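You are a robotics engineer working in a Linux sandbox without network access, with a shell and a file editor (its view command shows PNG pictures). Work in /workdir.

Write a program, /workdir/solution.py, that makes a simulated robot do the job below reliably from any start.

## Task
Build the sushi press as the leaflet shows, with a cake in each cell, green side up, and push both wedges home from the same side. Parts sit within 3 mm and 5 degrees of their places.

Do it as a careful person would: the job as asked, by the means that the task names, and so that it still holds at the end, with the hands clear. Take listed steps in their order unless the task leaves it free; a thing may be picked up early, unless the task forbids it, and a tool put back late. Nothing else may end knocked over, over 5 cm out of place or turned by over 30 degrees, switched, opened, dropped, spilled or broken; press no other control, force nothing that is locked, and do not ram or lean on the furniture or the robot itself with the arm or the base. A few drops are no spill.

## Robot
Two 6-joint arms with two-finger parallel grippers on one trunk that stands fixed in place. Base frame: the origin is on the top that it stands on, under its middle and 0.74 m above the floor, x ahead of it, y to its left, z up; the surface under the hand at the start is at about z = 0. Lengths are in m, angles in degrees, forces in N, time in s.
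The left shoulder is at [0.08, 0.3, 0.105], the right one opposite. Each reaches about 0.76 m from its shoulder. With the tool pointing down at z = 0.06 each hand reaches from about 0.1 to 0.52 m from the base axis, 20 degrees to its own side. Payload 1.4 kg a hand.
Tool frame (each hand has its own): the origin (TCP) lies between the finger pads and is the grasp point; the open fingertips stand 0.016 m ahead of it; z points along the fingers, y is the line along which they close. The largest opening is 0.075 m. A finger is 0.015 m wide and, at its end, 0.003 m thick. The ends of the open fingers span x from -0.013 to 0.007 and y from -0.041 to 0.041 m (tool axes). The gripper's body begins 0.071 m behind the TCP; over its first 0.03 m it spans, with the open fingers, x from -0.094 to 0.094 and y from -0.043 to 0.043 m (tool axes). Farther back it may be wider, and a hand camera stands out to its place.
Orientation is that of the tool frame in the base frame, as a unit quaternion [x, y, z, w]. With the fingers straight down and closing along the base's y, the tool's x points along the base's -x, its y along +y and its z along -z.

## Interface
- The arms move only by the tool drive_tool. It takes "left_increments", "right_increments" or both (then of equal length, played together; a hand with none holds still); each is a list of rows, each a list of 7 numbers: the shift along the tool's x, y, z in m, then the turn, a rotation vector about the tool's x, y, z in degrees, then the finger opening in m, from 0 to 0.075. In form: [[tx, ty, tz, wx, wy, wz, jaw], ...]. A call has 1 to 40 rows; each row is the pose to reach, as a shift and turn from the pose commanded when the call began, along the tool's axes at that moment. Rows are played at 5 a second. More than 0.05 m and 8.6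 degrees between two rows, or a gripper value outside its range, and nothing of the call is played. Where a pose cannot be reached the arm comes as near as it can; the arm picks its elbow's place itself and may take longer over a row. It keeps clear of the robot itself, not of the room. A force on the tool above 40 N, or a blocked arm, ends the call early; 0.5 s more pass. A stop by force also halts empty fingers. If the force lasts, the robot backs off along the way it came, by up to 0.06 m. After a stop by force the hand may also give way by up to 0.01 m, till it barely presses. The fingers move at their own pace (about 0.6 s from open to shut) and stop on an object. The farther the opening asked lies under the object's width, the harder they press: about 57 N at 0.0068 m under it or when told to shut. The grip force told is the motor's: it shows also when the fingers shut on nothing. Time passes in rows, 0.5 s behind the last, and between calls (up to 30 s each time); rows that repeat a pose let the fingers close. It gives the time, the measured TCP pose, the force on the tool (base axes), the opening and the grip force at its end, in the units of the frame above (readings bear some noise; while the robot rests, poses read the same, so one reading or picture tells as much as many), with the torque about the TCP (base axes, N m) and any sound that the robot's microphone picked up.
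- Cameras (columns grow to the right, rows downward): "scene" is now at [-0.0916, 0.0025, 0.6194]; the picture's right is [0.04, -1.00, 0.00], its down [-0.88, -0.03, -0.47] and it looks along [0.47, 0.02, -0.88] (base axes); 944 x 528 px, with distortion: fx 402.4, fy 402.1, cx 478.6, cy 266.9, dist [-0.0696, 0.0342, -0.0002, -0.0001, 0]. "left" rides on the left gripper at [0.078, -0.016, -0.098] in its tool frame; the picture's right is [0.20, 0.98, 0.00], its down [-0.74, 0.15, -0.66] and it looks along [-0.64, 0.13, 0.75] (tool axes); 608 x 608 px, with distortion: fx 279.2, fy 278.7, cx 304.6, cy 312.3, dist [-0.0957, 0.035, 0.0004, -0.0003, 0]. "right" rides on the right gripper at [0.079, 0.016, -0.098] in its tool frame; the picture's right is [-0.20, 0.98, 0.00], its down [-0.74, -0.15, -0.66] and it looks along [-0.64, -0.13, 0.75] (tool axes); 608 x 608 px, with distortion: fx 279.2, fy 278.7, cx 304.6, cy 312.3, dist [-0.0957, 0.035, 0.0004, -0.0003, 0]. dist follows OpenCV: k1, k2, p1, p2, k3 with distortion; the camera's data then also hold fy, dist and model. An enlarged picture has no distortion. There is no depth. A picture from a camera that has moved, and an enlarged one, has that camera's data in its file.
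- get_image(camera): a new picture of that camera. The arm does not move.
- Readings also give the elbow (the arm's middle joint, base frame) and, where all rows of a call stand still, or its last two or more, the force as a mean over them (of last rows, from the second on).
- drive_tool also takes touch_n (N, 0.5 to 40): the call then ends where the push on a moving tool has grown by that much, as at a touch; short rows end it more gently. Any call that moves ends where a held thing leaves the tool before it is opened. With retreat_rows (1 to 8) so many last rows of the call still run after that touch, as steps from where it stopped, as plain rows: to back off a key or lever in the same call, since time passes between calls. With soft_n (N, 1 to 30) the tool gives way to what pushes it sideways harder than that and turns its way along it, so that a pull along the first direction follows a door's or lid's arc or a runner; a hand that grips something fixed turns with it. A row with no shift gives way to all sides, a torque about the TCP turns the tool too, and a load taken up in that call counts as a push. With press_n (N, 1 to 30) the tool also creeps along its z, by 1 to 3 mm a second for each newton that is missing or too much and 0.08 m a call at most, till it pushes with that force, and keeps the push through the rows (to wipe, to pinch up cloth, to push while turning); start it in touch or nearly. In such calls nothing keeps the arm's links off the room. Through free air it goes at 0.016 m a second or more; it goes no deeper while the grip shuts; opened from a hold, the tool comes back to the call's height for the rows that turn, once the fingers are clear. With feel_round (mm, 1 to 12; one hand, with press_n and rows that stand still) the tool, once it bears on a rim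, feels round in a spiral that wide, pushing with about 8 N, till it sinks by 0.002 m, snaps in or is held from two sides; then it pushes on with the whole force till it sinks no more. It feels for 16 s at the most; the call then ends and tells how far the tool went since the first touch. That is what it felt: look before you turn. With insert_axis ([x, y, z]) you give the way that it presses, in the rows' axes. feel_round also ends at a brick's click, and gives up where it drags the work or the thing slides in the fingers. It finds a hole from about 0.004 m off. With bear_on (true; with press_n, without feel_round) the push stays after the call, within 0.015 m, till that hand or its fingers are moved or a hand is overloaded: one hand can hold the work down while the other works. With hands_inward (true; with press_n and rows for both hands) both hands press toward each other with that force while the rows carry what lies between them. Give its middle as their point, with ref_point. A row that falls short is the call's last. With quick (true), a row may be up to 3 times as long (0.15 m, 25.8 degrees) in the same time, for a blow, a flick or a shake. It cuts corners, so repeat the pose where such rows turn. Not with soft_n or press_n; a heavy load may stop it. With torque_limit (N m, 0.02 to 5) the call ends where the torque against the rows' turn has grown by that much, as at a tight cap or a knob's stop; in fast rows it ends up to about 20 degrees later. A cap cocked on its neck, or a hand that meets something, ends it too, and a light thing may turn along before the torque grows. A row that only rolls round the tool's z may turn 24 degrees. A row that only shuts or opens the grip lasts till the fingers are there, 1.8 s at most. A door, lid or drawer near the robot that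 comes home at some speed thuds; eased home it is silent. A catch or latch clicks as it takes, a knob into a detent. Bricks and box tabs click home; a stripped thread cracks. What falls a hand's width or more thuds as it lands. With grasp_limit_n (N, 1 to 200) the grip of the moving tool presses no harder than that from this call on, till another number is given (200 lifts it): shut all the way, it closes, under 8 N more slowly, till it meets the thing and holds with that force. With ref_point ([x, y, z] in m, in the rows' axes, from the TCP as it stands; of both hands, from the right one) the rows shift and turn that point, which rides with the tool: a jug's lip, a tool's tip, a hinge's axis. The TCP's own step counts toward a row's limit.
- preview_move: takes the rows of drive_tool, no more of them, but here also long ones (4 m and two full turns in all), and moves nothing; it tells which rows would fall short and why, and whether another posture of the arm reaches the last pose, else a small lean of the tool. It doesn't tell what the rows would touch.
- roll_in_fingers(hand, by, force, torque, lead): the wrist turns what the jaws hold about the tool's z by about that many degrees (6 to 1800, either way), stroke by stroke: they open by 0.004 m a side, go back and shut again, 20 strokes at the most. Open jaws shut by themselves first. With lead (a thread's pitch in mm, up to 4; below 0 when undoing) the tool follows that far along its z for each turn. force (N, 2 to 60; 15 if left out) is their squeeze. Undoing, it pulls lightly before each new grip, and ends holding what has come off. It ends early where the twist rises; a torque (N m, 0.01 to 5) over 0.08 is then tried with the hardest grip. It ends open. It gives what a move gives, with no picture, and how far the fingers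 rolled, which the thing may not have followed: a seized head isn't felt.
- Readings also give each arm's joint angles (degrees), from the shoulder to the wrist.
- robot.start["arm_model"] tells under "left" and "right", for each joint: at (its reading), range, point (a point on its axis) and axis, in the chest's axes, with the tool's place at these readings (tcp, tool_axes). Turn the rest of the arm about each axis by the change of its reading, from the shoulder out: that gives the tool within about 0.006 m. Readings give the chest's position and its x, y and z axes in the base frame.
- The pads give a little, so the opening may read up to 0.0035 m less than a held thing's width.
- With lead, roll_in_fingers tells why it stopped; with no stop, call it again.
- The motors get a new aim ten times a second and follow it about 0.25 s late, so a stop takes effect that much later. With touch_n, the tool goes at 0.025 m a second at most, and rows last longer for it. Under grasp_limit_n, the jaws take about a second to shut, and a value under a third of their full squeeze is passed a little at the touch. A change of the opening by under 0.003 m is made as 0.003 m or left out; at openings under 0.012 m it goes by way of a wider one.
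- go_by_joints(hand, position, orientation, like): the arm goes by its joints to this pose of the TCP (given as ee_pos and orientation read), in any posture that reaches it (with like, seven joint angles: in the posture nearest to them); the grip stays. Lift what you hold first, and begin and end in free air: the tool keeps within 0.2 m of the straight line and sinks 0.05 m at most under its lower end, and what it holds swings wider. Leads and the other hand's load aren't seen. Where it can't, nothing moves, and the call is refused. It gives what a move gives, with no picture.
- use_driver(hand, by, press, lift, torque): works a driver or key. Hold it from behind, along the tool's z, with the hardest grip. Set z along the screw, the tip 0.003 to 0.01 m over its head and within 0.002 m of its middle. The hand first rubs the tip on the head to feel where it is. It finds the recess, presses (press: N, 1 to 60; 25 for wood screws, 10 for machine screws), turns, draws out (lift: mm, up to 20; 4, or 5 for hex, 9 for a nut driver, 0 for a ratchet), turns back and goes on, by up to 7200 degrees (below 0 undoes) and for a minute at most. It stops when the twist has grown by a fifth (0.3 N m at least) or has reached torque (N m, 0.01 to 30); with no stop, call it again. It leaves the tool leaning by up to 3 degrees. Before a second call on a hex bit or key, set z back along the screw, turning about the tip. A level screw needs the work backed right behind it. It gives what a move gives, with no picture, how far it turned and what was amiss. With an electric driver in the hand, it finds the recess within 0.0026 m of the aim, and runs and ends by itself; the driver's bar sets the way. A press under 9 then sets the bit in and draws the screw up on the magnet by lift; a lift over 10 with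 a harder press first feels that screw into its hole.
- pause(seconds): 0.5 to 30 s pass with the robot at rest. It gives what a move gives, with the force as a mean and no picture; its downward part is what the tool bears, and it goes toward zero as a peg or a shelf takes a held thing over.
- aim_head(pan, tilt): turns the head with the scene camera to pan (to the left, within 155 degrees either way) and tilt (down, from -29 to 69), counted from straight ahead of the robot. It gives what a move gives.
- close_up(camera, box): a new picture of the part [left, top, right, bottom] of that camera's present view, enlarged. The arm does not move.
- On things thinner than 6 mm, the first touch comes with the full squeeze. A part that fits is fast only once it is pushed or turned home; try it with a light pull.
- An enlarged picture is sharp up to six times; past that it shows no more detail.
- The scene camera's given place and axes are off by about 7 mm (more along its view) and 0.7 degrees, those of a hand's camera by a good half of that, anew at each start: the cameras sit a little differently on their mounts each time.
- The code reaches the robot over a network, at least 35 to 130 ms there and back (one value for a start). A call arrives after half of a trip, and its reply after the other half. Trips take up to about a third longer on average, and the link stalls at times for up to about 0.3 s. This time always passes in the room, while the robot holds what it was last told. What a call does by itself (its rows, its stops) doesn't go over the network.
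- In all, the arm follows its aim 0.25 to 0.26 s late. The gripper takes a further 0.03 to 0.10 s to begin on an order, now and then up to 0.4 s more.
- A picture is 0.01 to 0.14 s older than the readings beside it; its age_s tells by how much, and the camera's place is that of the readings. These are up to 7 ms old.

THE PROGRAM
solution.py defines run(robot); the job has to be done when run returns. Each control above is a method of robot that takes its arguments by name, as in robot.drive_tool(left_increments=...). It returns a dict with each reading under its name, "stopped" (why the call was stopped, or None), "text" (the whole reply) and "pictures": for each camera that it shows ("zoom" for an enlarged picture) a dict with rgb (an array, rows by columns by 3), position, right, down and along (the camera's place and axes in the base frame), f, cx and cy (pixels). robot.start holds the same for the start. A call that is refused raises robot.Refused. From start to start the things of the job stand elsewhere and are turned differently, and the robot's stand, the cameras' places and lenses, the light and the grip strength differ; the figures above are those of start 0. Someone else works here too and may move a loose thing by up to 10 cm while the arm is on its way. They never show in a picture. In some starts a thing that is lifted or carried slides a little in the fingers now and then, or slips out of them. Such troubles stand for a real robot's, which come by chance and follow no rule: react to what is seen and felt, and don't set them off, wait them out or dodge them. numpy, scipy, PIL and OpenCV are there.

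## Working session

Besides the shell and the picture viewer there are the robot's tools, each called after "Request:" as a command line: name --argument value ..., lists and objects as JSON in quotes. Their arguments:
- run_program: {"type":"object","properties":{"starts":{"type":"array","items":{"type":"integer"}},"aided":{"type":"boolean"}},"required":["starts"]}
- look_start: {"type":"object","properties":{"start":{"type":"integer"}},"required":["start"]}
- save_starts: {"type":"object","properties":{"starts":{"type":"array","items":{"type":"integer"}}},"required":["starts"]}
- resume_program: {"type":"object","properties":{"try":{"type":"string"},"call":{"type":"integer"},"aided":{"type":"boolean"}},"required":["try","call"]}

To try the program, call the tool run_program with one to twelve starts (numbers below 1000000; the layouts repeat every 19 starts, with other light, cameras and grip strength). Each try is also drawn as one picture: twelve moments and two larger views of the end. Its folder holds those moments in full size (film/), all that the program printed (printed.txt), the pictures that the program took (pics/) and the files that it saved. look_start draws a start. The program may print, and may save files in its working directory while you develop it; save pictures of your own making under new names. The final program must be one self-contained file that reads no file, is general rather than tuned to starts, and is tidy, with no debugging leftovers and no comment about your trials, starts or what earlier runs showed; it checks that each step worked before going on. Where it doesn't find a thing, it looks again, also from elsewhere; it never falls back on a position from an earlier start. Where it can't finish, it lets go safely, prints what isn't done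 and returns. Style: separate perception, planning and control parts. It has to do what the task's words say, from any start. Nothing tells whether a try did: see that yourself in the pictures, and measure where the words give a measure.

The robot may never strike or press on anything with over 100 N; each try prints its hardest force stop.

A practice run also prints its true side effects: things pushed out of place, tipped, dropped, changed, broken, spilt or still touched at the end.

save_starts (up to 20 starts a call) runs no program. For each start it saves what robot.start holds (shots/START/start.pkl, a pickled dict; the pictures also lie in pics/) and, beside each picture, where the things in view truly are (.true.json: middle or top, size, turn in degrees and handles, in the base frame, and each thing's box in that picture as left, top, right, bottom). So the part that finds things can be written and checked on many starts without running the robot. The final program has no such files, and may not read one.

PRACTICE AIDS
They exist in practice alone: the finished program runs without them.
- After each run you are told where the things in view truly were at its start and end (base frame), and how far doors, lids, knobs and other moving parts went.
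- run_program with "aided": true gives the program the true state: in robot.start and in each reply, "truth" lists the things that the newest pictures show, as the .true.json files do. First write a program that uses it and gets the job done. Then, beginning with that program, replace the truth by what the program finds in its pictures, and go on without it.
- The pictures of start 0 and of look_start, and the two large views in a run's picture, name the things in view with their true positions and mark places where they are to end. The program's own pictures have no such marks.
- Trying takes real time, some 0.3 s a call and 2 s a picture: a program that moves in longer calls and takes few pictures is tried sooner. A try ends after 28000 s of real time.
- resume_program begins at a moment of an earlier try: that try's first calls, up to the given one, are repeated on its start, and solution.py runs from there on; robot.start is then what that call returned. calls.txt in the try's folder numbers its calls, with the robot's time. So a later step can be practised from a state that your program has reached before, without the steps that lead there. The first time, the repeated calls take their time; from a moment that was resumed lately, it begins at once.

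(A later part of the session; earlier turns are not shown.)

View /workdir/dev/a.png

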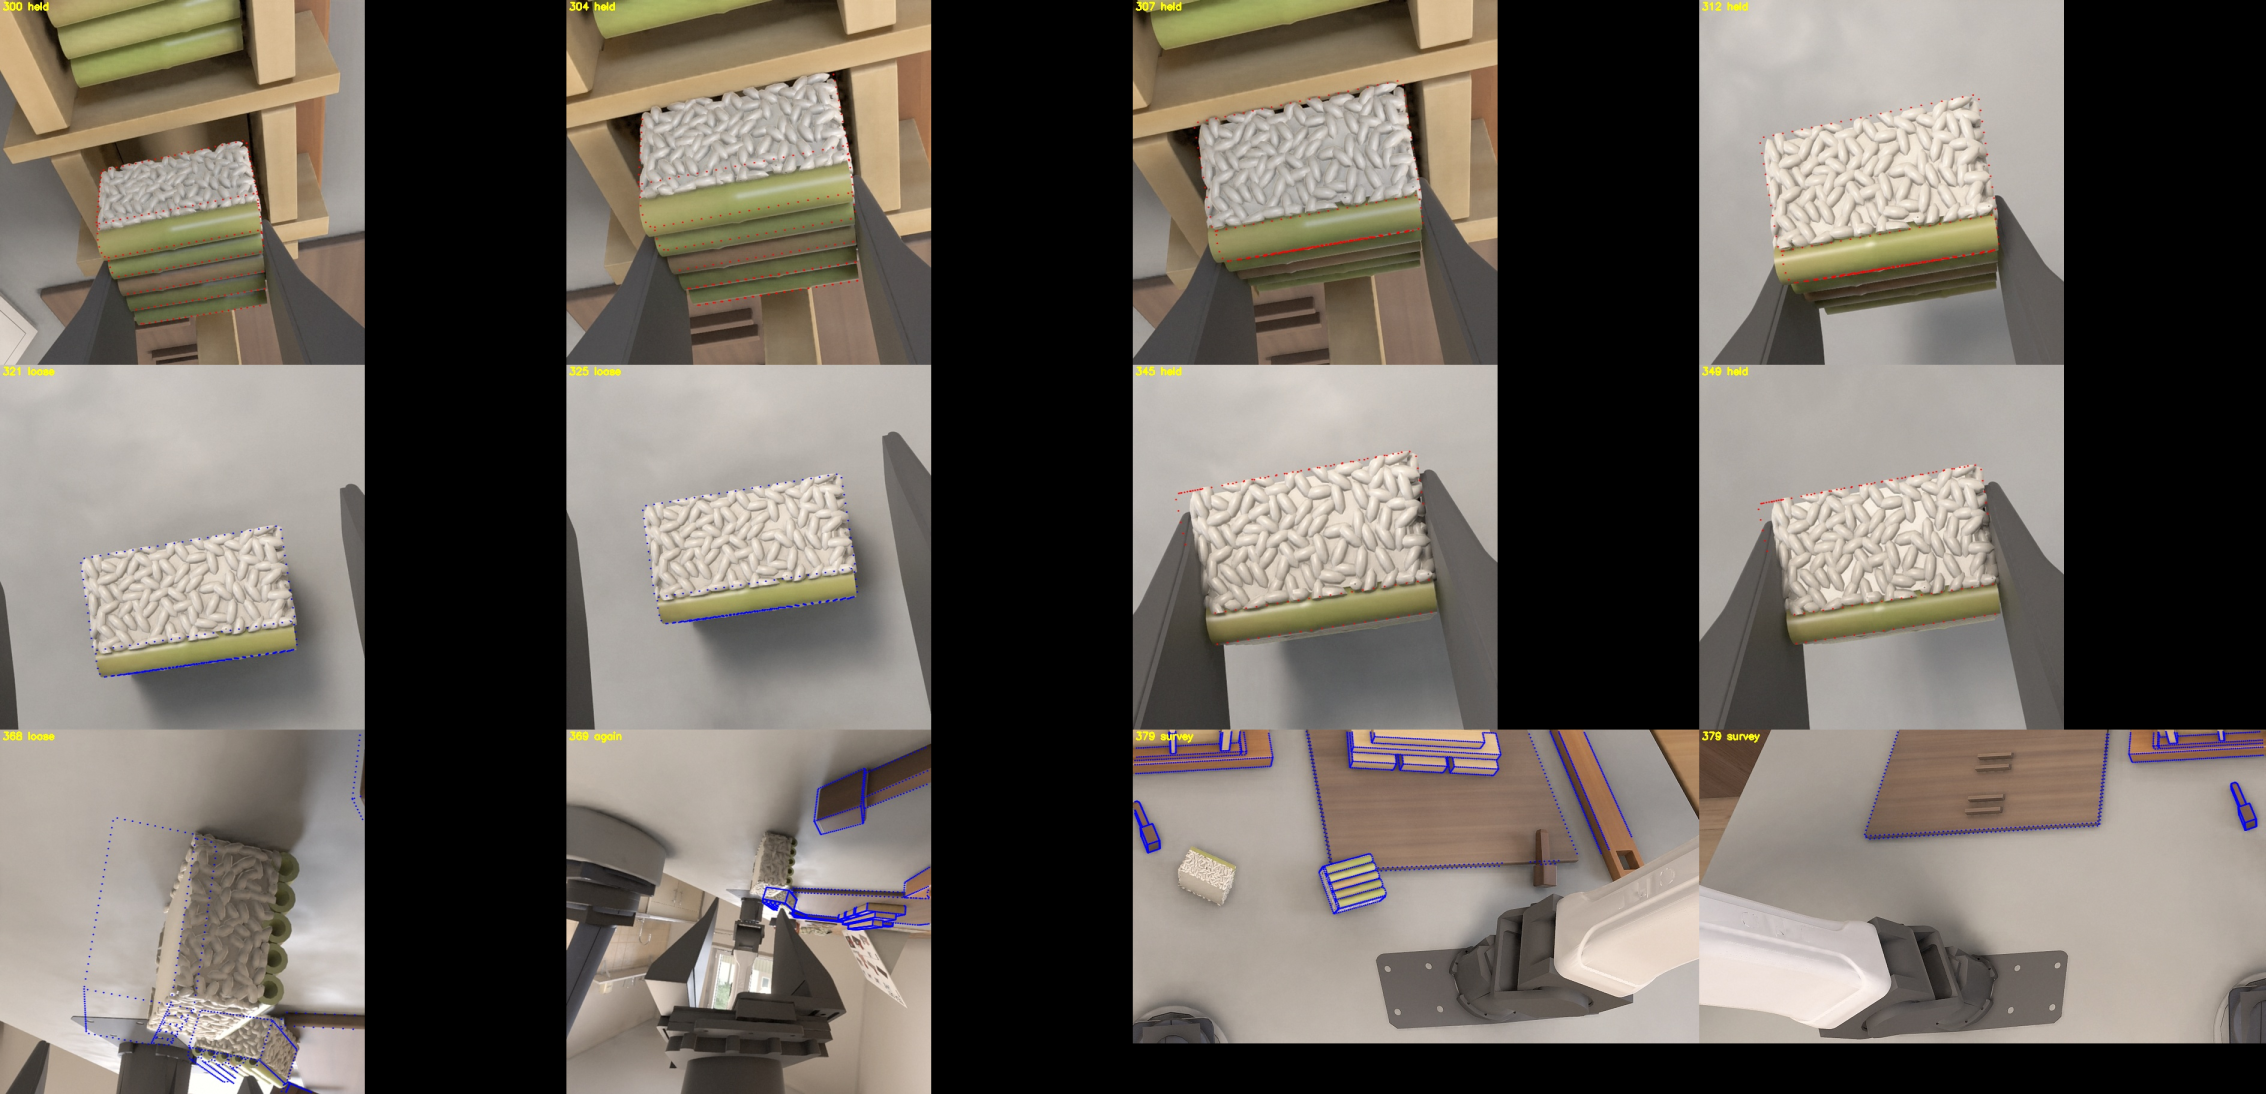

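```bash
cd /workdir && grep "!!\|PICK\|PUT\|survey\|find again\|loose\| held " runs/051_start46/dev.txt | awk '{n=substr($3,2)+0} n>=640' | cut -c1-180 | head -50; echo; grep "!!\|PICK\|PUT\|survey\|find again\|loose" runs/051_start48/dev.txt | awk '{n=substr($3,2)+0} n>=480 || n<20' | cut -c1-170 | head -70
```

```text
1346 1334 #642     loose divider True 0.07/244 moved [-0.7 -0.4 -0.8  0.1  0.1 -0.4] cam [-0.6 -0.5  0.5  0.1  0.1 -0. ] err [ 7.1 -0.2 -5.7] yaw 6/6 tilt 90/72
1350 1343 #649     held True 0.47/216 moved [-0.5 -0.1 -0.1  0.6 -0.6  0.3] w 36.5 err [ 7.7  0.1 -6.3] yaw 5/5 tilt 89/70
1354 1343 #651 PUT left w38 tilt 0  jaw 54 g0.0 c0.0 drop None at [195.   -2.2  26.8]
1356 1343 #652       drive left 5 [-13.3  -3.  -46.7] {} F [-2.1  0.6 -1.7] w 16.7 stopped in row 4 (left hand): the held thing left the tool; the comman  
1356 1348 #653 !! The right divider: the divider has slipped from the fingers.
1359 1351 #656     find again True [477.1 218.9  11.2] err [ 9.1 -1.1 -6.8] yaw -10/-10 tilt 90/83
1376 1361 #663   survey: missing {'wedge': 1} cam [ -0.2  -5.1 -18.3   0.1  -0.2   0.1]
1448 1511 #725 PICK right divider left w38 tilt 15 cam-low jaw 50 g3.7 c1.6 drop None at [491.3 216.2  27. ] 
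1453 1523 #730     loose divider True 0.56/276 moved [ 1.  -0.3  0.2 -0.4  0.9  0. ] cam [-0.1  0.1 -0.1 -0.1  0.1  0. ] err [10.4 -1.5 -6.9] yaw -9/-10 tilt 90/83
1457 1531 #737     held True 0.82/223 moved [ 2.8  0.7 -6.5  5.4  4.9 -2.1] w 37.2 err [ 6.1 -0.6  0.6] yaw -9/-9 tilt 84/83
1461 1531 #739 PUT left w38 tilt 0  jaw 54 g0.0 c0.0 drop None at [195.   -2.2  25.1]
1469 1544 #745     held True 0.80/223 moved [-0.1  0.1  0.2  0.3 -0.1 -0.1] w 37.2 err [ 5.3  0.6 -0.3] yaw -65/-65 tilt 85/84
1475 1553 #751 PICK right divider left w38 tilt 40 cam-low jaw 56 g1.3 c0.2 drop None at [185.6  18.5  24.2] 
1480 1562 #757     loose divider True 0.81/270 moved [  4.  -14.6  -4.9   5.6  -0.8  19.8] cam [-0.2  0.1  0.4 -0.1  0.1  0. ] err [ 6.1  0.2 -0.1] yaw -65/-65 tilt 90/90
1483 1562 #757 PICK right divider left w38 tilt 0  jaw 56 g3.0 c0.8 drop None at [195.9   3.4  18.9] 
1487 1571 #761     loose divider True 0.58/239 moved [-0.2  0.1  0.7 -0.  -0.1 -0.1] cam [-0.4  0.5  0.5 -0.1  0.1  0. ] err [ 5.4  0.1 -0. ] yaw -65/-65 tilt 90/90
1491 1580 #768     held True 0.81/188 moved [ 1.   0.1 -0.3  0.1 -0.1  0.2] w 36.9 err [ 6.8  0.6 -0.4] yaw -65/-66 tilt 90/90
1496 1580 #770 PUT left w38 tilt 0  jaw 54 g0.0 c1.0 drop None at [214.3 -33.3  18.6]
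1500 1588 #773     held True 0.79/188 moved [ 0.6 -0.   1.4  0.2 -4.7 -0.2] w 36.9 err [6.3 0.2 0.1] yaw 0/0 tilt 90/89
1504 1588 #775 PUT left w38 tilt 5  jaw 54 g0.0 c0.6 drop None at [215.6 -33.3  19.8]
1507 1593 #778     held True 0.79/188 moved [ 0. -0.  0. -0. -0.  0.] w 36.9 err [6.2 0.6 0.3] yaw 0/0 tilt 90/90
1513 1601 #784 PICK right divider left w38 tilt 0  jaw 56 g3.0 c0.8 drop None at [213.1 -33.2  19. ] 
1517 1610 #790     loose divider True 0.55/237 moved [ 0.1 -0.2  0.5 -0.1 -0.1 -0.1] cam [-0.3 -0.5 -0.1 -0.1  0.   0.1] err [ 5.6  0.3 -0.1] yaw -0/0 tilt 90/90
1521 1618 #797     held True 0.85/186 moved [ 0.6  0.1 -0.3  0.1 -0.   0.3] w 36.9 err [ 5.1  0.6 -0.3] yaw -0/0 tilt 90/90
1525 1618 #799 PUT left w38 tilt 0  jaw 54 g0.0 c1.8 drop None at [150.1  -0.2  17.4]
1530 1627 #802     held True 0.76/188 moved [-0.1  0.1 -0.   0.   0.2 -0. ] w 36.9 err [5.8 0.5 0.1] yaw -120/-120 tilt 90/90
1536 1636 #808 PICK right divider right w38 tilt 0  jaw 56 g2.9 c0.7 drop None at [152.9   3.7  19. ] 
1548 1668 #818     loose divider True 0.59/242 moved [ 0.9  0.1  3.3 -0.   1.   0.1] cam [-1.7 -0.1  0.5  0.1 -0.2 -0.1] err [ 7.3 -0.3  0.1] yaw -119/-119 tilt 90/90
1551 1676 #825     held True 0.88/176 moved [-1.1 -0.4 -1.   0.1  0.2 -0.3] w 36.9 err [ 7.2 -0.1  0.3] yaw -119/-119 tilt 90/90
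1555 1676 #827 PUT right w38 tilt 0  jaw 54 g0.0 c1.6 drop None at [116.2 -98.   17.7]
1558 1682 #830     held True 0.87/177 moved [ 0.   0.  -0.1 -0.   0.   0. ] w 36.9 err [ 6.8 -0.3  0.9] yaw -120/-120 tilt 90/90
1564 1691 #837 PICK right divider right w38 tilt 0  jaw 56 g2.9 c0.7 drop None at [116.3 -97.3  19. ] 
1568 1700 #843     loose divider True 0.55/277 moved [ 0.5  0.   0.3 -0.1 -0.1  0.2] cam [-0.3 -0.4 -0.2  0.   0.  -0. ] err [ 6.5 -0.1  0. ] yaw -120/-120 tilt 90/90
1571 1709 #850     held True 0.82/177 moved [-1.  -0.3 -0.5 -0.3  0.2  0.3] w 36.9 err [ 7.4 -0.7 -0.2] yaw -120/-120 tilt 90/90
1575 1709 #852 PUT right w38 tilt 0  jaw 54 g0.0 c1.3 drop None at [109.9  75.8  18.2]
1581 1721 #857     held True 0.90/179 moved [-0.1 -0.1  0.2 -0.1 -0.1 -0.1] w 36.9 err [5.7 0.8 0.4] yaw 150/150 tilt 90/90
1589 1731 #864 PICK right divider left w38 tilt 0  jaw 56 g2.9 c0.8 drop None at [111.9  73.9  19. ] 
1601 1760 #873     loose divider True 0.51/272 moved [ 0.8 -0.1 -0.3 -0.1 -0.4  0.1] cam [-0.8  0.3  0.6 -0.1  0.1 -0.1] err [ 5.5  0.2 -0. ] yaw 149/149 tilt 90/90
1605 1768 #880     held True 0.81/186 moved [ 0.2  0.1 -0.1  0.1 -0.  -0.2] w 36.9 err [ 6.8  0.8 -0.1] yaw 150/150 tilt 90/90
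1610 1774 #883     held True 0.77/186 moved [-0.  -0.  -0.1 -0.   0.  -0.1] w 36.9 err [ 4.6  0.6 -0.7] yaw 121/121 tilt 90/90
1618 1796 #893 !! Not in place: right divider, middle cake, left cake, right cake, lid, bar, left wedge, right wedge.
1619 1796 #894 !! JUDGE FAIL right divider [-55.   0.   0.] t0; middle cake unseen; left cake unseen; right cake unseen; lid [275. -33. -50.] t0; bar [489.  42. -96.] t0; left wedg

 240   16 #10   survey: missing {'cake': 1} cam [-0.   1.3  9.8 -0.7 -0.2  0.2]
1006  841 #489 PICK lid right w16 tilt 0  jaw 42 g1.1 c0.0 drop None at [ 337.7 -407.5   52.9] 
1012  855 #493     loose lid True 0.79/691 moved [-0.1  0.2  0.2  0.1  0.  -0. ] cam [-0.  -0.4  0.7 -0.1  0.1  0.1] err [-5.3 -5.2  0.2] yaw 90/-90 tilt 0/0
1021  863 #501 PUT right w16 tilt 0  jaw 26 g0.0 c0.3 drop 0.0 at [ 370.9 -142.4  103. ]
1048  882 #514 PICK bar right w30 tilt 15 cam-high jaw 48 g0.8 c0.6 drop None at [ 484.9 -617.7   20.4] 
1061  899 #521     loose bar True 0.71/422 moved [ 1.2 -0.2 -0.1 -0.1  0.2 -0.5] cam [-0.8 -0.   2.   0.   0.   0. ] err [-6.4 -5.8  0.1] yaw 34/-145 tilt 0/0
1068  909 #530 PUT right w30 tilt 15 cam-high jaw 40 g0.0 c0.1 drop 0.0 at [ 371.  -128.3  115.4]
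1139  934 #546 PICK left wedge right w8 tilt 46 cam-high jaw 16 g2.4 c2.1 drop None at [ 498.  -305.2   23. ] 
1148  953 #551     loose wedge False 0.25/206 moved [ -2.3   0.4   1.5   3.8 -15.    3.6] cam [-1.3 -0.4 -0.1 -0.   0.1  0. ] err [-18.   -1.2  11.3] yaw 164/-83 tilt 31/
1157  953 #552     find again False [ 512.  -300.2   18.3] err [-18.   -1.2  11.3] yaw 164/-83 tilt 31/90
1199  967 #560   survey: missing {'wedge': 1} cam [-0.   1.3  9.8 -0.7 -0.2  0.2]
1294 1122 #619 !! The left wedge: a wedge is not to be found.
1320 1138 #629   survey: missing {'wedge': 1} cam [-0.   1.3  9.8 -0.7 -0.2  0.2]
1397 1290 #688 !! The left wedge: a wedge is not to be found.
1421 1306 #698   survey: missing {'wedge': 1} cam [-0.   1.3  9.8 -0.7 -0.2  0.2]
1495 1451 #753 !! The left wedge: a wedge is not to be found.
1512 1457 #759   survey: missing {'wedge': 1} cam [-0.   1.3  9.8 -0.7 -0.2  0.2]
1578 1601 #812 !! The left wedge: a wedge is not to be found.
1597 1608 #818   survey: missing {'wedge': 1} cam [-0.   1.3  9.8 -0.7 -0.2  0.2]
1666 1757 #874 !! The left wedge: a wedge is not to be found.
1684 1768 #882   survey: missing {'wedge': 1} cam [-0.   1.3  9.8 -0.7 -0.2  0.2]
1753 1916 #939 !! The left wedge: a wedge is not to be found.
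1771 1923 #945   survey: missing {'wedge': 1} cam [-0.   1.3  9.8 -0.7 -0.2  0.2]
1838 2068 #1000 !! The left wedge: a wedge is not to be found.
1855 2074 #1006   survey: missing {'wedge': 1} cam [-0.   1.3  9.8 -0.7 -0.2  0.2]
1923 2216 #1061 !! The left wedge: a wedge is not to be found.
1938 2222 #1067   survey: missing {'wedge': 1} cam [-0.   1.3  9.8 -0.7 -0.2  0.2]
2007 2367 #1122 !! The left wedge: a wedge is not to be found.
2023 2374 #1128   survey: missing {'wedge': 1} cam [-0.   1.3  9.8 -0.7 -0.2  0.2]
2093 2519 #1183 !! The left wedge: a wedge is not to be found.
2109 2526 #1189   survey: missing {} cam [-0.   1.3  9.8 -0.7 -0.2  0.2]
2115 2526 #1189 PICK left wedge right w11 tilt 6  jaw 19 g3.7 c2.2 drop None at [ 519.6 -299.3   23.1] [-3.7 -4.8]
2124 2554 #1194     loose wedge True 0.40/281 moved [ 0.   0.4 -0.1  0.2  2.1 -1.5] cam [-0.3  0.7 -1.2 -0.   0.2  0.1] err [-5.6 -4.3 -0.5] yaw -166/-83 tilt 91/90
2129 2554 #1194 PICK left wedge right w11 tilt 8 cam-low jaw 16 g3.9 c3.3 drop None at [ 520.7 -291.2   22. ] [ 6.1 -4. ]
2136 2572 #1200     loose wedge True 0.41/265 moved [ 0.   0.1  0.5  0.2 -2.4  0.9] cam [0.4 0.1 0.3 0.1 0.1 0. ] err [-5.1 -4.4 -0.1] yaw 14/-83 tilt 88/90
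2142 2580 #1208 PUT right w11 tilt 8 cam-low jaw 27 g0.0 c0.0 drop None at [206.  -94.5  23.4]
2153 2598 #1217 PICK left wedge right w20 tilt 15 cam-high jaw 38 g1.2 c0.0 drop None at [170.4 -98.1  22. ] 
2159 2612 #1223     loose wedge True 0.46/248 moved [-0.3 -1.1 -1.2 -0.8  2.7  0.6] cam [-0.2  0.3 -0.2  0.2  0.1  0.1] err [-4.  -0.9 -0.2] yaw 78/-165 tilt 93/90
2166 2620 #1231 PUT right w20 tilt 15 cam-high jaw 36 g0.0 c0.1 drop None at [207.5 -69.7  21.2]
2169 2627 #1234 !! The left wedge: the wedge has slipped from the fingers.
2172 2630 #1237     find again True [ 193.5 -114.8    6.8] err [-3.5 -1.8 -0.2] yaw -47/169 tilt 90/90
2182 2642 #1244   survey: missing {} cam [-0.   1.3  9.8 -0.7 -0.2  0.2]
2184 2642 #1244 PICK left wedge right w20 tilt 14 cam-high jaw 38 g1.1 c0.1 drop None at [ 181.6 -108.4   21.7] 
2191 2660 #1250     loose wedge True 0.48/208 moved [ 0.1 -1.   0.8 -0.5 -1.6  0.5] cam [ 0.4 -0.1 -0.4 -0.   0.1  0.1] err [-4.7 -2.  -0.1] yaw -89/169 tilt 88/90
2197 2668 #1258 PUT right w20 tilt 15 cam-high jaw 36 g0.0 c0.2 drop None at [ 188.4 -110.6   21. ]
2209 2686 #1268 PICK left wedge right w11 tilt 30 cam-high jaw 29 g3.8 c0.3 drop None at [204.7 -71.9  20. ] 
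2213 2693 #1273     loose wedge True 0.38/222 moved [ 0.7 -0.5  0.1  0.1 -2.8 -1.6] cam [ 0.1  0.1  0.1 -0.1  0.1  0.1] err [-5.  -3.  -0.3] yaw -60/-106 tilt 87/90
2214 2693 #1273 PICK left wedge right w20 tilt 17 cam-high jaw 32 g1.1 c0.1 drop None at [ 186.8 -110.9   22.1] 
2218 2701 #1278     loose wedge True 0.44/241 moved [ 0.2 -0.   0.5 -0.2 -1.5  3.1] cam [ 0.2  0.3 -0.2 -0.   0.1  0.1] err [-4.6 -3.2 -0.2] yaw -12/-106 tilt 86/90
2235 2737 #1297 !! Not in place: left wedge, right wedge.
2236 2737 #1298 !! JUDGE FAIL left wedge [  28. -171. -113.] t90; right wedge [ 133.   59. -102.] t0 wedges -170.7 59.2 
```

```bash
cd /workdir && cat src/32_search.py
```

```text
# ======================================================================================
# Perception: searching pictures for things
# ======================================================================================
MAIN_MATERIAL = {'base': PALE, 'mould board': BOARD, 'cake board': BOARD, 'cake': GREEN, 'bar': ORANGE, 'wedge': DARK}
SEARCH_ROUNDS = (('base',), ('mould board', 'cake board'), ('long wall', 'lid', 'bar', 'cake'),
                 ('end wall', 'divider'), ('wedge',))
BOARDS, CROSS_WALLS = SEARCH_ROUNDS[1], SEARCH_ROUNDS[3]
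# Colours are matched to plain shapes, of which no part hides another.
PLAIN_SHAPES = {**SHAPES, 'cake': Shape([block(both(22.3), both(24.6), zs, material)
                                         for zs, material in (((0, 23), RICE), ((23, 29), GREEN))], 2 * MM)}
# Turns about its middle that leave a thing's outline much the same.
LOOK_ALIKES = {**dict.fromkeys(('long wall', 'end wall', 'divider'), [OVERTURNED]),
               'cake': [turn(Z, 90 * DEG)], 'wedge': [ON_END, inverse(ON_END)]}


class Body(Node):
    """A thing on the table, with the poses in which it was set down and the grips (tool poses) that failed on it.

    Of a cross wall, `thickness` sums up what speaks for an end wall (above 0) or for a divider.
    Of a held cake, `grain` is how its rice looked.
    """
    rested, failed_grips, thickness, grain = (), (), 0.0, None

    def __init__(self, kind, T):
        super().__init__(T, SHAPES[kind])
        self.kind, self.agreement, self.support, self.quality = kind, 0.0, 0.0, 0.0

    def middle(self):
        return apply(self.T, self.shape.centre)

    def corners(self):
        return apply(self.T, self.shape.corners)

    def look_alikes(self):
        middle = pose(self.shape.centre)
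        return [self.T @ middle @ flip @ inverse(middle) for flip in LOOK_ALIKES.get(self.kind, ())]

    def level_spread(self, shifts, turns):
        """A covariance with deviations along and round the world's axes, at the thing's middle."""
        return spread(shifts, turns, inverse(self.T) @ pose(self.middle()))


class Ground:
    """The height of what is known to stand on the table."""

    def __init__(self, bodies):
        self.bodies = list(bodies)

    def height(self, spots):
        spots = np.c_[np.asarray(spots)[:, :2], np.zeros(len(spots))]
        eye, heights = np.r_[spots[:, :2].mean(0), 100.0], np.zeros(len(spots))
        for body in self.bodies:
            heights = np.maximum(heights, eye[2] * (1 - body.shape.entry(body.T, eye, spots)[0]))
        return heights

    def lift(self, body, eye):
        """Draws a body toward the eye till it no longer sinks into the ground; False if there was no need."""
        points, toward = apply(body.T, body.shape.face_points), (eye - body.middle()) / (eye - body.middle())[2]
        for rise in np.arange(14) * MM:
            raised = points + rise * toward
            if (self.height(raised) - raised[:, 2] > 1.5 * MM).mean() < 0.02:
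                body.T = moved(body.T, (rise + MM * (rise > 0)) * toward)
                return rise > 0
        return False

    def resting_prior(self, body, slack, twist):
        """Keeps a body flat on what is under it, unless that is uneven. Slack (mm) and twist (degrees) are level play."""
        middle, up = body.middle(), body.T[:3, np.abs(body.T[2, :3]).argmax()]
        lean = skew(up * np.sign(up[2])) @ Z
        level = pose(middle, rotation(lean)) @ pose(-middle) @ body.T
        corners = apply(level, body.shape.corners)
        bottom = corners[:, 2].min()
        feet = corners[corners[:, 2] < bottom + 3 * MM]
        heights = self.height(np.vstack([middle, feet + 0.08 * (middle - feet)]))
        if np.ptp(heights) < 2 * MM and np.linalg.norm(lean) < 7 * DEG and abs(heights[0] - bottom) < 12 * MM:
            play = 3 if body.kind == 'wedge' else 0.5
            return Prior(body, body.level_spread((slack, slack, 0.6), (play, play, twist)), moved(level, (heights[0] - bottom) * Z))
        play = min(8.0, 0.3 / body.shape.radius)
        return Prior(body, body.level_spread((slack + 1, slack + 1, 4), (play, play, twist)))


class Evidence:
    """How each pixel of a view speaks for or against a material.

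    What is explained says nothing, but a cake may lie on the press. Of the boards, the parts that may lie on them say nothing.
    """

    def __init__(self, view, explained, of_boards):
        self.view = view
        press = [body for body in explained if body.kind == 'base' or body.carrier in explained]
        cake_like = cv2.blur(view.chances[..., GREEN] + view.chances[..., RICE], (5, 5)) > 0.6
        strange = cake_like & view.covered(press, 2 * MM) & ~view.covered([body for body in explained if body.kind == 'cake'], 4 * MM)
        self.free = ~view.covered(explained, 2 * MM) | strange
        chances = view.chances.copy()
        if of_boards:
            self.free &= chances[..., [PALE, ORANGE, GREEN]].sum(-1) < 0.5
            chances[..., BOARD] += chances[..., DARK]
        self.free[[0, -1]], self.free[:, [0, -1]] = False, False
        self.within, self.beside = (np.vstack(np.moveaxis(layers, -1, 0) * self.free)
                                    for layers in ((chances + view.likeness) / 2 - 0.5, 0.5 - chances))

    def score(self, shape, turns, spots, margin, detail):
        """For poses given as rotations and positions: how well the colours fit inside the outline and just beyond it."""
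        view, camera, height = self.view, self.view.camera.T, len(self.free)
        turns, spots = camera[:3, :3].T @ turns, apply(inverse(camera), spots)
        eyes = np.float32(-(spots[:, None] @ turns)[:, 0])
        lens = np.array([[view.focal[0], 0, view.middle[0]], [0, view.focal[1], view.middle[1]], [0, 0, 2]])
        turns, spots = np.float32(lens @ turns), np.float32(spots @ lens.T)

        def facing(points, normals):
            return eyes @ np.float32(normals.T) - np.float32((points * normals).sum(1))

        def mean(layers, points, materials, weights):
            u, v, w = (spots[:, k, None] + turns[..., k, :] @ np.float32(points.T) for k in range(3))
            w = np.maximum(w, np.float32(1e-3))
            values = cv2.remap(layers, u / w, np.clip(v / w, 0, height - 1) + np.float32(materials * height), cv2.INTER_NEAREST)
            return np.einsum('ij,ij->i', values, weights) / (weights.sum(1) + 1e-9)
        points, normals = shape.face_points[:detail], shape.face_normals[:detail]
        inside = mean(self.within, points, shape.face_materials[:detail], np.maximum(facing(points, normals), 0))
        rim = np.nonzero(shape.convex)[0]
        rim = rim[::max(1, round(0.8 * len(rim) / detail))]
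        points, normals = shape.points[rim], shape.normals[rim]
        outline = np.float32(facing(points, normals[:, 0]) * facing(points, normals[:, 1]) < 0)
        outward = normals.sum(1) / np.linalg.norm(normals.sum(1), axis=1, keepdims=True)
        return inside + mean(self.beside, points + margin * outward, shape.flank_materials[rim, 0], outline)

    def seeds(self, kind, height, ground, zone, spacing, sharper):
        """Spots of the zone where a thing's middle, at that height, would show near pixels of its colour."""
        view = self.view
        coloured = (view.chances[..., MAIN_MATERIAL.get(kind, PALE)] > 0.5) & self.free
        coloured = cv2.morphologyEx(coloured.astype(np.uint8), cv2.MORPH_OPEN, np.ones((2, 2), np.uint8))
        grid = np.stack(np.meshgrid(*[np.arange(low, high, spacing) for low, high in zone], [0.0]), -1).reshape(-1, 3)
        grid = grid[view.inside(view.project(grid + height * Z), -60)]
        for other in sharper:
            grid = grid[~other.inside(other.project(grid + height * Z), 50)]
        if not len(grid) or not coloured.any():
            return grid[:0]
        grid[:, 2] = ground.height(grid)
        on_press = grid[:, 2] > (SLAB_TOP + 2) * MM
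        if on_press.any():
            grid[on_press, 2] = np.max([ground.height(grid[on_press] + k * 8 * MM * X) for k in range(-3, 4)], axis=0)
        away = cv2.distanceTransform(1 - coloured, cv2.DIST_L2, 3)[..., None] * 2
        pixels, depth = view.project(grid + height * Z), np.linalg.norm(grid - view.camera.T[:3, 3], axis=1)
        reach = {'base': 12, 'cake': 8, 'mould board': 70, 'cake board': 70}.get(kind, 3) * MM
        return grid[view.inside(pixels) & (view.look_up(away, pixels, 0) * depth / view.focal[0] < reach)][:30000]

    def sightings(self, kind, ground, zone, most, sharper):
        """The poses that the colours suggest where no sharper view shows, each with its score."""
        shape, rng, found = PLAIN_SHAPES[kind], np.random.default_rng(0), []
        spacing = 15 * MM if kind in BOARDS else 10 * MM if kind == 'base' else 5.5 * MM
        margin, step = 0.6 * spacing, min(15 * DEG, 2 * spacing / shape.radius)
        for rest, turns in RESTS.get(kind, [(UPRIGHT, 0)]):
            T = lying(kind, rest)
            coloured = apply(T, shape.face_points[shape.face_materials == MAIN_MATERIAL.get(kind, PALE)])
            seeds = self.seeds(kind, np.median(coloured[:, 2]), ground, zone, spacing, sharper)
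            if not len(seeds):
                continue
            yaws = np.arange(0, math.pi if kind != 'wedge' and abs(rest[2, 2]) > 0.9 else 2 * math.pi, step)
            scores = np.array([self.score(shape, P[:3, :3], seeds + P[:3, 3], margin, 64)
                               for P in (turn(Z, yaw) @ T for yaw in yaws)])
            for _ in range(most):
                i, j = np.unravel_index(scores.argmax(), scores.shape)
                if scores[i, j] < 0.2:
                    break
                spot, yaw = seeds[j], yaws[i]
                for width, slip in ((0.6, 0), (0.15, 0.3), (0.25, 0)):
                    spots = spot + rng.normal(size=(120, 3)) * width * spacing * np.array([1, 1, 0])
                    spots += np.outer(rng.normal(size=120) * slip * shape.radius, (math.cos(yaw), math.sin(yaw), 0))
                    angles = yaw + rng.normal(size=120) * width * step
                    spins = Rotation.from_rotvec(np.outer(angles, Z)).as_matrix()
                    tried = self.score(shape, spins @ T[:3, :3], spots + spins @ T[:3, 3], 0.6 * margin, 150)
                    spot, yaw = spots[tried.argmax()], angles[tried.argmax()]
                found.append((float(tried.max()) - 0.03 * (turns > 0), kind, lying(kind, rest, spot, yaw)))
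                alike = np.abs(np.angle(np.exp(2j * math.pi * (yaws - yaws[i]) / (yaws[-1] + step)))) < 50 * DEG
                alike |= kind == 'cake'
                scores[np.ix_(alike, np.linalg.norm(seeds - seeds[j], axis=1) < 0.45 * shape.radius)] = -1
        return found


def overlap(a, b):
    """Whether two bodies claim the same space."""
    def inside(one, other):
        points = apply(inverse(other.T) @ one.T, one.shape.face_points)
        return ((points > other.shape.low - 2 * MM) & (points < other.shape.high + 2 * MM)).all(1).mean()
    return max(inside(a, b), inside(b, a)) > 0.25


def times_refuted(body, refuted):
    return sum(other.kind == body.kind and overlap(body, other) for other in refuted)


def rate(body, views, known, ground, score, slack=2):
    """Fits a sighted body to the pictures' edges, on what is under it, and notes how good a find it is."""
    for _ in range(2):
        prior = ground.resting_prior(body, slack + 0.02 * body.shape.radius / MM, np.clip(0.25 / body.shape.radius, 2.2, 6.0))
        body.agreement, number, _ = locate([(view, body) for view in views], known + [body], prior, 2)
        if body.agreement < 0.3 or not ground.lift(body, views[0].camera.T[:3, 3]):
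            break
    body.quality = (0.75 * body.agreement + 0.25 * score) * number / (number + 8)
    body.support = support(body.agreement, number)
    return body


def end_shift(body, views, bodies, reach):
    """The shift along a long thing that brings its ends to where they show. Its long edges would agree anywhere."""
    start, pairs, gains = body.T, [(view, body) for view in views], {}
    for along in np.arange(-reach, reach + MM, 2 * MM):
        body.T = start @ shift(x=along)
        gains[along] = support(*agreement(trace_all(pairs, bodies, 4, 2000), 2.0)) - abs(along) / (4 * MM)
    body.T = start
    return shift(x=max(gains, key=gains.get))


def search(wanted, views, known, zone, least=0.5, refuted=()):
    """Looks for things, given as {kind: how many}, that the known bodies don't explain. Gives the new bodies.

    The last view is the widest; large things are sighted in that one alone, small ones in the first that shows them.
    A find counts less where the like of it has been refuted before.
    """
    ground, sightings = Ground(b for b in known if b.kind in ('base',) + BOARDS or b.carrier in known), []
    of_boards = bool(wanted.keys() & BOARDS)
    for number, view in enumerate(views):
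        evidence = Evidence(view, [b for b in known if b.kind not in BOARDS or of_boards], of_boards)
        for kind, count in wanted.items():
            large = SHAPES[kind].radius > 75 * MM
            if not large or view is views[-1]:
                sightings += evidence.sightings(kind, ground, zone, count + 3 + 3 * of_boards, [] if large else views[:number])
    tried, fitted = [], []

    def worth_trying(score, body):
        rivals = [(s, other) for s, other in tried if overlap(body, other)]
        twin = any(other.kind == body.kind and np.less(distance(body.T, other.T @ flip), (10 * MM, 20 * DEG)).all()
                   for _, other in rivals for flip in symmetries(body.kind))
        if rivals:
            return not twin and len(rivals) < 6 and score > rivals[0][0] - 0.2
        return sum(b.kind == body.kind and b.quality > least + 0.12 for b in best_of(fitted, wanted)) < wanted[body.kind]
    waiting = [(score, Body(kind, T)) for score, kind, T in sorted(sightings, key=lambda s: -s[0]) if score > 0.3]
    for score, body in waiting * 2:
        if body.agreement or not worth_trying(score, body):
            continue
        tried.append((score, Body(body.kind, body.T)))
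        rate(body, views, known, ground, score)
        if body.kind in ('long wall', 'lid', 'bar') and 0.33 < body.agreement < 0.7 and abs(body.T[2, 0]) < 0.5:
            if body.agreement < 0.5:
                rate(body, views, known, ground, score, slack=7)
            slid = Body(body.kind, body.T @ end_shift(body, sharpest(views, body), known + [body], 50 * MM))
            body = max(body, rate(slid, views, known, ground, score), key=lambda b: b.support)
        if body.kind == 'cake' and score > 0.55 or body.agreement > 0.35:
            twins = [rate(Body(body.kind, T), views, known, ground, score) for T in body.look_alikes()]
            body = max([body] + twins, key=lambda b: b.support)
        body.quality -= times_refuted(body, refuted) / 10
        if body.quality > least:
            fitted.append(body)
    return best_of(fitted, wanted)


def sharpest(views, body):
    """The first of the views that shows all of a body, as a list."""
    return [next((view for view in views if view.inside(view.project(body.corners())).all()), views[-1])]


def best_of(bodies, wanted):
    chosen = []
    for body in sorted(bodies, key=lambda b: -b.quality):
        if sum(b.kind == body.kind for b in chosen) < wanted[body.kind] and not any(overlap(body, b) for b in chosen):
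            chosen.append(body)
    return chosen


def symmetries(kind):
    return [np.eye(4)] if kind == 'wedge' else [np.eye(4), turn(Z, math.pi)]
```

```bash
cd /workdir && cat src/22_robot_shapes.py src/24_shapes.py; ls dev
```

```text
# ======================================================================================
# Perception: the robot's own shape (mm, in the frames of its links)
# ======================================================================================
def skin(solids, spacing):
    """Points over the surface of solids."""
    points = []
    for solid in solids:
        for a, b, c in solid.facets:
            n = math.ceil(max(np.linalg.norm(e) for e in (b - a, c - b, a - c)) / spacing * 1.5)
            i, j = np.triu_indices(n + 1)
            points.append(a + np.outer(i / n, b - a) + np.outer((j - i) / n, c - a))
    points = np.vstack(points)
    first = np.unique(np.round(points / spacing), axis=0, return_index=True)[1]
    return np.vstack([points[first]] + [solid.corners for solid in solids])


def finger_solids(sign):
    """A finger whose pad lies in the plane y = 0."""
    layers = [((-4, 7), 3, 16), ((-18, 7), 7, 0), ((-39, 7), 14, -20), ((-60, 7), 21, -35),
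              ((-97, 7), 28, -49), ((-97, 7), 28, -70)]
    layers = [(xs, (0, sign * thickness), z) for xs, thickness, z in layers]
    return [loft(layers[:3]), loft(layers[2:4]), loft(layers[3:])]


def round_rod(radius, centre, zs):
    return Solid([(centre[0] + radius * math.cos(a), centre[1] + radius * math.sin(a), z)
                  for a in (np.arange(8) + 0.5) * math.pi / 4 for z in zs])


FINGERS = {sign: Shape(finger_solids(sign)) for sign in (1, -1)}
PALM = Shape([block((-97, 7), both(46), (-87, -62)), block((-100, -70), both(16), (-110, -87)),
              round_rod(31, (-44, 0), (-190, -87)), block((-15, 85), both(20), (-130, -113))])
CAMERA_BODY = Shape([block(both(22), both(22), (-28, -1))])
LINKS = {0: Shape([round_rod(42, (0, 0), (-105, -45)), block((-35, 55), both(42), (-45, 35))]),
         1: Shape([block(both(33), both(36), (30, 70)), block(both(27), both(28), (70, 190)),
                   block(both(36), both(42), (190, 302))]),
         2: Shape([block((-40, 75), both(48), (-40, 95)), block((70, 285), both(38), (25, 95))]),
         3: Shape([block((-35, 110), both(36), (-35, 100))])}
ROBOT_STAND = Shape([round_rod(56, (0, 0), (0, 60)), loft([(both(35), both(35), 60), ((-140, 10), both(60), 700)])]
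                    + [block((22, 98), both(102, y), (0, 7)) for y in (300, -300)])


# ======================================================================================
# Perception: the shapes of the parts (mm; x along, y across, z up from the middle of the underside)
# ======================================================================================
SLAB_TOP, FLOOR_TOP, POST_X, POST_HALF, MORTISE, POST_SHOULDER = 22, 28, 122, (10, 8), (106.4, 123.3), 134.6
GROOVE_Y, END_WALL_X, DIVIDER_X, CELL_PITCH = 33, 86, 28, 56


def base_solids():
    (wide, deep), (low, high), root, neck = POST_HALF, MORTISE, SLAB_TOP - 0.6, FLOOR_TOP - 2
    solids = [block(both(120), both(40), (0, 2.7), ORANGE), block(both(139.6), both(57.6), (2.7, root), ORANGE),
              loft([(both(103.5), both(half), z) for half, z in ((27.2, root), (27.2, neck), (26.6, FLOOR_TOP))], PALE)]
    for s in (-1, 1):
        x, levels = s * POST_X, ((0, root), (0, neck), (0.8, FLOOR_TOP))
        solids += [loft([(both(103.5), (s * (38.7 + chamfer), s * 52), z) for chamfer, z in levels], ORANGE),
                   loft([((s * (103.7 + chamfer), s * 110), both(52), z) for chamfer, z in levels], ORANGE),
                   block(both(wide, x), both(deep), (root, low), PALE),
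                   block((x - wide, x - 4.7), both(deep), (low, high), PALE),
                   block((x + 4.7, x + wide), both(deep), (low, high), PALE),
                   loft([(both(wide, x), both(deep), high), (both(wide, x), both(deep), POST_SHOULDER),
                         (both(7.7, x), both(5.4), 140.4)], PALE)]
    return solids


def wall_solids(length, thickness, height, notches, upward):
    """A wall with notches (place, width) that have chamfered mouths, in its upper or its lower edge."""
    def level(h):
        return h if upward else height - h
    root, end, ys = height - 19.4, length / 2, both(thickness / 2)
    solids = [block(both(end), ys, (level(0), level(root)), PALE)]
    xs = [-end] + [x for place, width in notches for x in both(width / 2, place)] + [end]
    for a, b in zip(xs[::2], xs[1::2]):
        outline = [(a, root), (b, root), (a, height - 3), (b, height - 3),
                   (a + 1.5 * (a > -end), height), (b - 1.5 * (b < end), height)]
        solids.append(prism([(x, level(h)) for x, h in outline], ys, PALE))
    return solids


def lid_solids():
    feet = [loft([(both(22.9, x), both(25.7), 0), (both(24.4, x), both(27.2), 3), (both(24.4, x), both(27.2), 16)], PALE)
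            for x in (-CELL_PITCH, 0, CELL_PITCH)]
    return feet + [block(both(81), both(14.8), (16, 26), PALE), block(both(60), both(7.9), (26, 38), PALE)]


def bar_solids():
    solids = [block(both(POST_X - 11), both(15), (0, 14), ORANGE)]
    for s in (-1, 1):
        solids.append(block((s * (POST_X + 11), s * 141), both(15), (0, 14), ORANGE))
        solids += [block(both(11, s * POST_X), (t * 9, t * 15), (0, 14), ORANGE) for t in (-1, 1)]
    return solids


def wedge_solids():
    sections = ((-8.4, 4, 13.6), (26, 4, 10.1), (30, 2.6, 8.3))
    return [block(both(6.9), (-30, -8.4), (0, 19.9), DARK),
            Solid([(s * half, y, z) for y, half, top in sections for s in (-1, 1) for z in (0, top)], DARK)]


def cake_solids():
    angles = (np.arange(12) + 0.5) * math.pi / 6
    stalks = [prism(zip(8.72 * k + 4.3 * np.cos(angles), 25.55 + 4.25 * np.sin(angles)), both(24.3), GREEN) for k in range(-2, 3)]
    return [block(both(22.3), both(24.6), (0, 23), RICE)] + stalks


def leaning_panel(span, half_width, proud):
    """A stretch of the leaflet, measured up its slope. Its printed frame shows like the rim of a panel that stands proud."""
    return prism([(0.5 * s + depth, 0.866 * s) for s in span for depth in (-proud, 2)], both(half_width))


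CROSS_NOTCHES = [(-GROOVE_Y, 11.2), (GROOVE_Y, 11.2)]
LONG_NOTCHES = [(-END_WALL_X, 11.2), (-DIVIDER_X, 7.2), (DIVIDER_X, 7.2), (END_WALL_X, 11.2)]
BOARD_TOP = 8
SHAPES = {'base': Shape(base_solids(), 2.5 * MM),
          'long wall': Shape(wall_solids(206, 10, 44, LONG_NOTCHES, True), 2 * MM),
          'end wall': Shape(wall_solids(100, 10, 38, CROSS_NOTCHES, False), 2 * MM),
          'divider': Shape(wall_solids(100, 6, 38, CROSS_NOTCHES, False), 2 * MM),
          'cake': Shape(cake_solids(), 2 * MM, crispness=0.8),
          'lid': Shape(lid_solids(), 2 * MM),
          'bar': Shape(bar_solids(), 2 * MM),
          'wedge': Shape(wedge_solids(), 1 * MM),
          'mould board': Shape([block(both(130), both(130), (0, BOARD_TOP), BOARD)], 5 * MM),
          'cake board': Shape([block(both(130), both(150), (0, BOARD_TOP), BOARD)], 5 * MM),
          'leaflet': Shape([leaning_panel((0, 305), 210, 0), leaning_panel((13, 272), 199, 1)], 6 * MM)}
RACKS = Shape([block(both(21, 58), both(3, y + s * (6.5 if abs(y) < 60 else 8.5)), (0, 16)) for y in (-90, -30, 30, 90) for s in (-1, 1)]
              + [block(both(3, x + s * 8.5), both(21), (0, 16)) for x in (-100, -42) for s in (-1, 1)])
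LEAFLET_STAND = Shape([prism([(-4, 0), (148, 268), (200, 268), (200, 0)], both(216))])

# The ways in which each kind of part can lie, the usual one first, with the quarter turns that it takes to right it.
UPRIGHT, ON_FACE, ON_END, OVERTURNED = np.eye(4), turn(X, 90 * DEG), turn(Y, 90 * DEG), turn(X, math.pi)
WALL_RESTS = [(UPRIGHT, 0), (ON_FACE, 2), (ON_END, 1), (OVERTURNED, 2)]
RESTS = {'long wall': WALL_RESTS, 'end wall': WALL_RESTS, 'divider': WALL_RESTS,
         'cake': [(UPRIGHT, 0), (ON_FACE, 1), (ON_END, 1), (OVERTURNED, 2)],
         'lid': WALL_RESTS + [(turn(X, 131 * DEG), 3)],
         'bar': [(UPRIGHT, 0), (ON_FACE, 2)],
         'wedge': [(UPRIGHT, 0), (ON_END, 2), (inverse(ON_END), 2), (turn(Y, math.pi), 2), (ON_FACE, 1)]}
COUNTS = {'base': 1, 'mould board': 1, 'cake board': 1, 'long wall': 2, 'lid': 1, 'bar': 1, 'cake': 3,
          'end wall': 2, 'divider': 2, 'wedge': 2}


@functools.cache
def squashed_cake(axis, share):
    """A cake that the fingers have squeezed to that share of its width along one axis."""
    cake, scale = SHAPES['cake'], np.where(np.arange(3) == axis, share, 1.0)
    solids = [Solid((cake.centre + (solid.corners - cake.centre) * scale) / MM, solid.material) for solid in cake.solids]
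    return Shape(solids, 2 * MM, cake.crispness)


def lying(kind, rest, spot=(0, 0, 0), yaw=0.0):
    """The pose of a thing that lies that way with its middle over the spot."""
    shape = SHAPES[kind]
    middle = apply(rest, shape.centre)
    return pose(spot) @ turn(Z, yaw) @ shift(-middle[0], -middle[1], -apply(rest, shape.corners)[:, 2].min()) @ rest


__pycache__
a.png
b.png
bf.py
bf2.py
c1.py
c2.py
c3.py
cake.py
cal6.pkl
cc.py
cc2.py
cc3.py
ce.py
ce2.py
cg.py
cg2.py
cg3.py
col.pkl
cs.py
d1.py
ed.py
f1.py
f2.py
f3.py
f4.py
f5.py
f6.py
f7.py
fake.py
feat.pkl
fl.sh
fr.py
g1.py
gv.py
k1.py
lf.py
lg.sh
lib.py
m0.png
m1.png
m1.py
m2.png
off.py
op.py
p1.py
p2.py
patch.py
patch0.py
pics.py
pmodels.py
press_views.pkl
q.py
q2.py
q3.py
r1.py
r2.py
r3.py
replay.py
resume.txt
rw.py
s1.py
s2.py
s3.py
sc.py
show.sh
ss.py
st.py
sv.py
sv1.py
sv2.py
sv3.py
sv4.py
sv5.py
t1.py
t2.py
t3.py
t4.py
t5.py
t6.py
t7.py
tail.py
tile.py
vlib.py
wedge.py
wt.py
```

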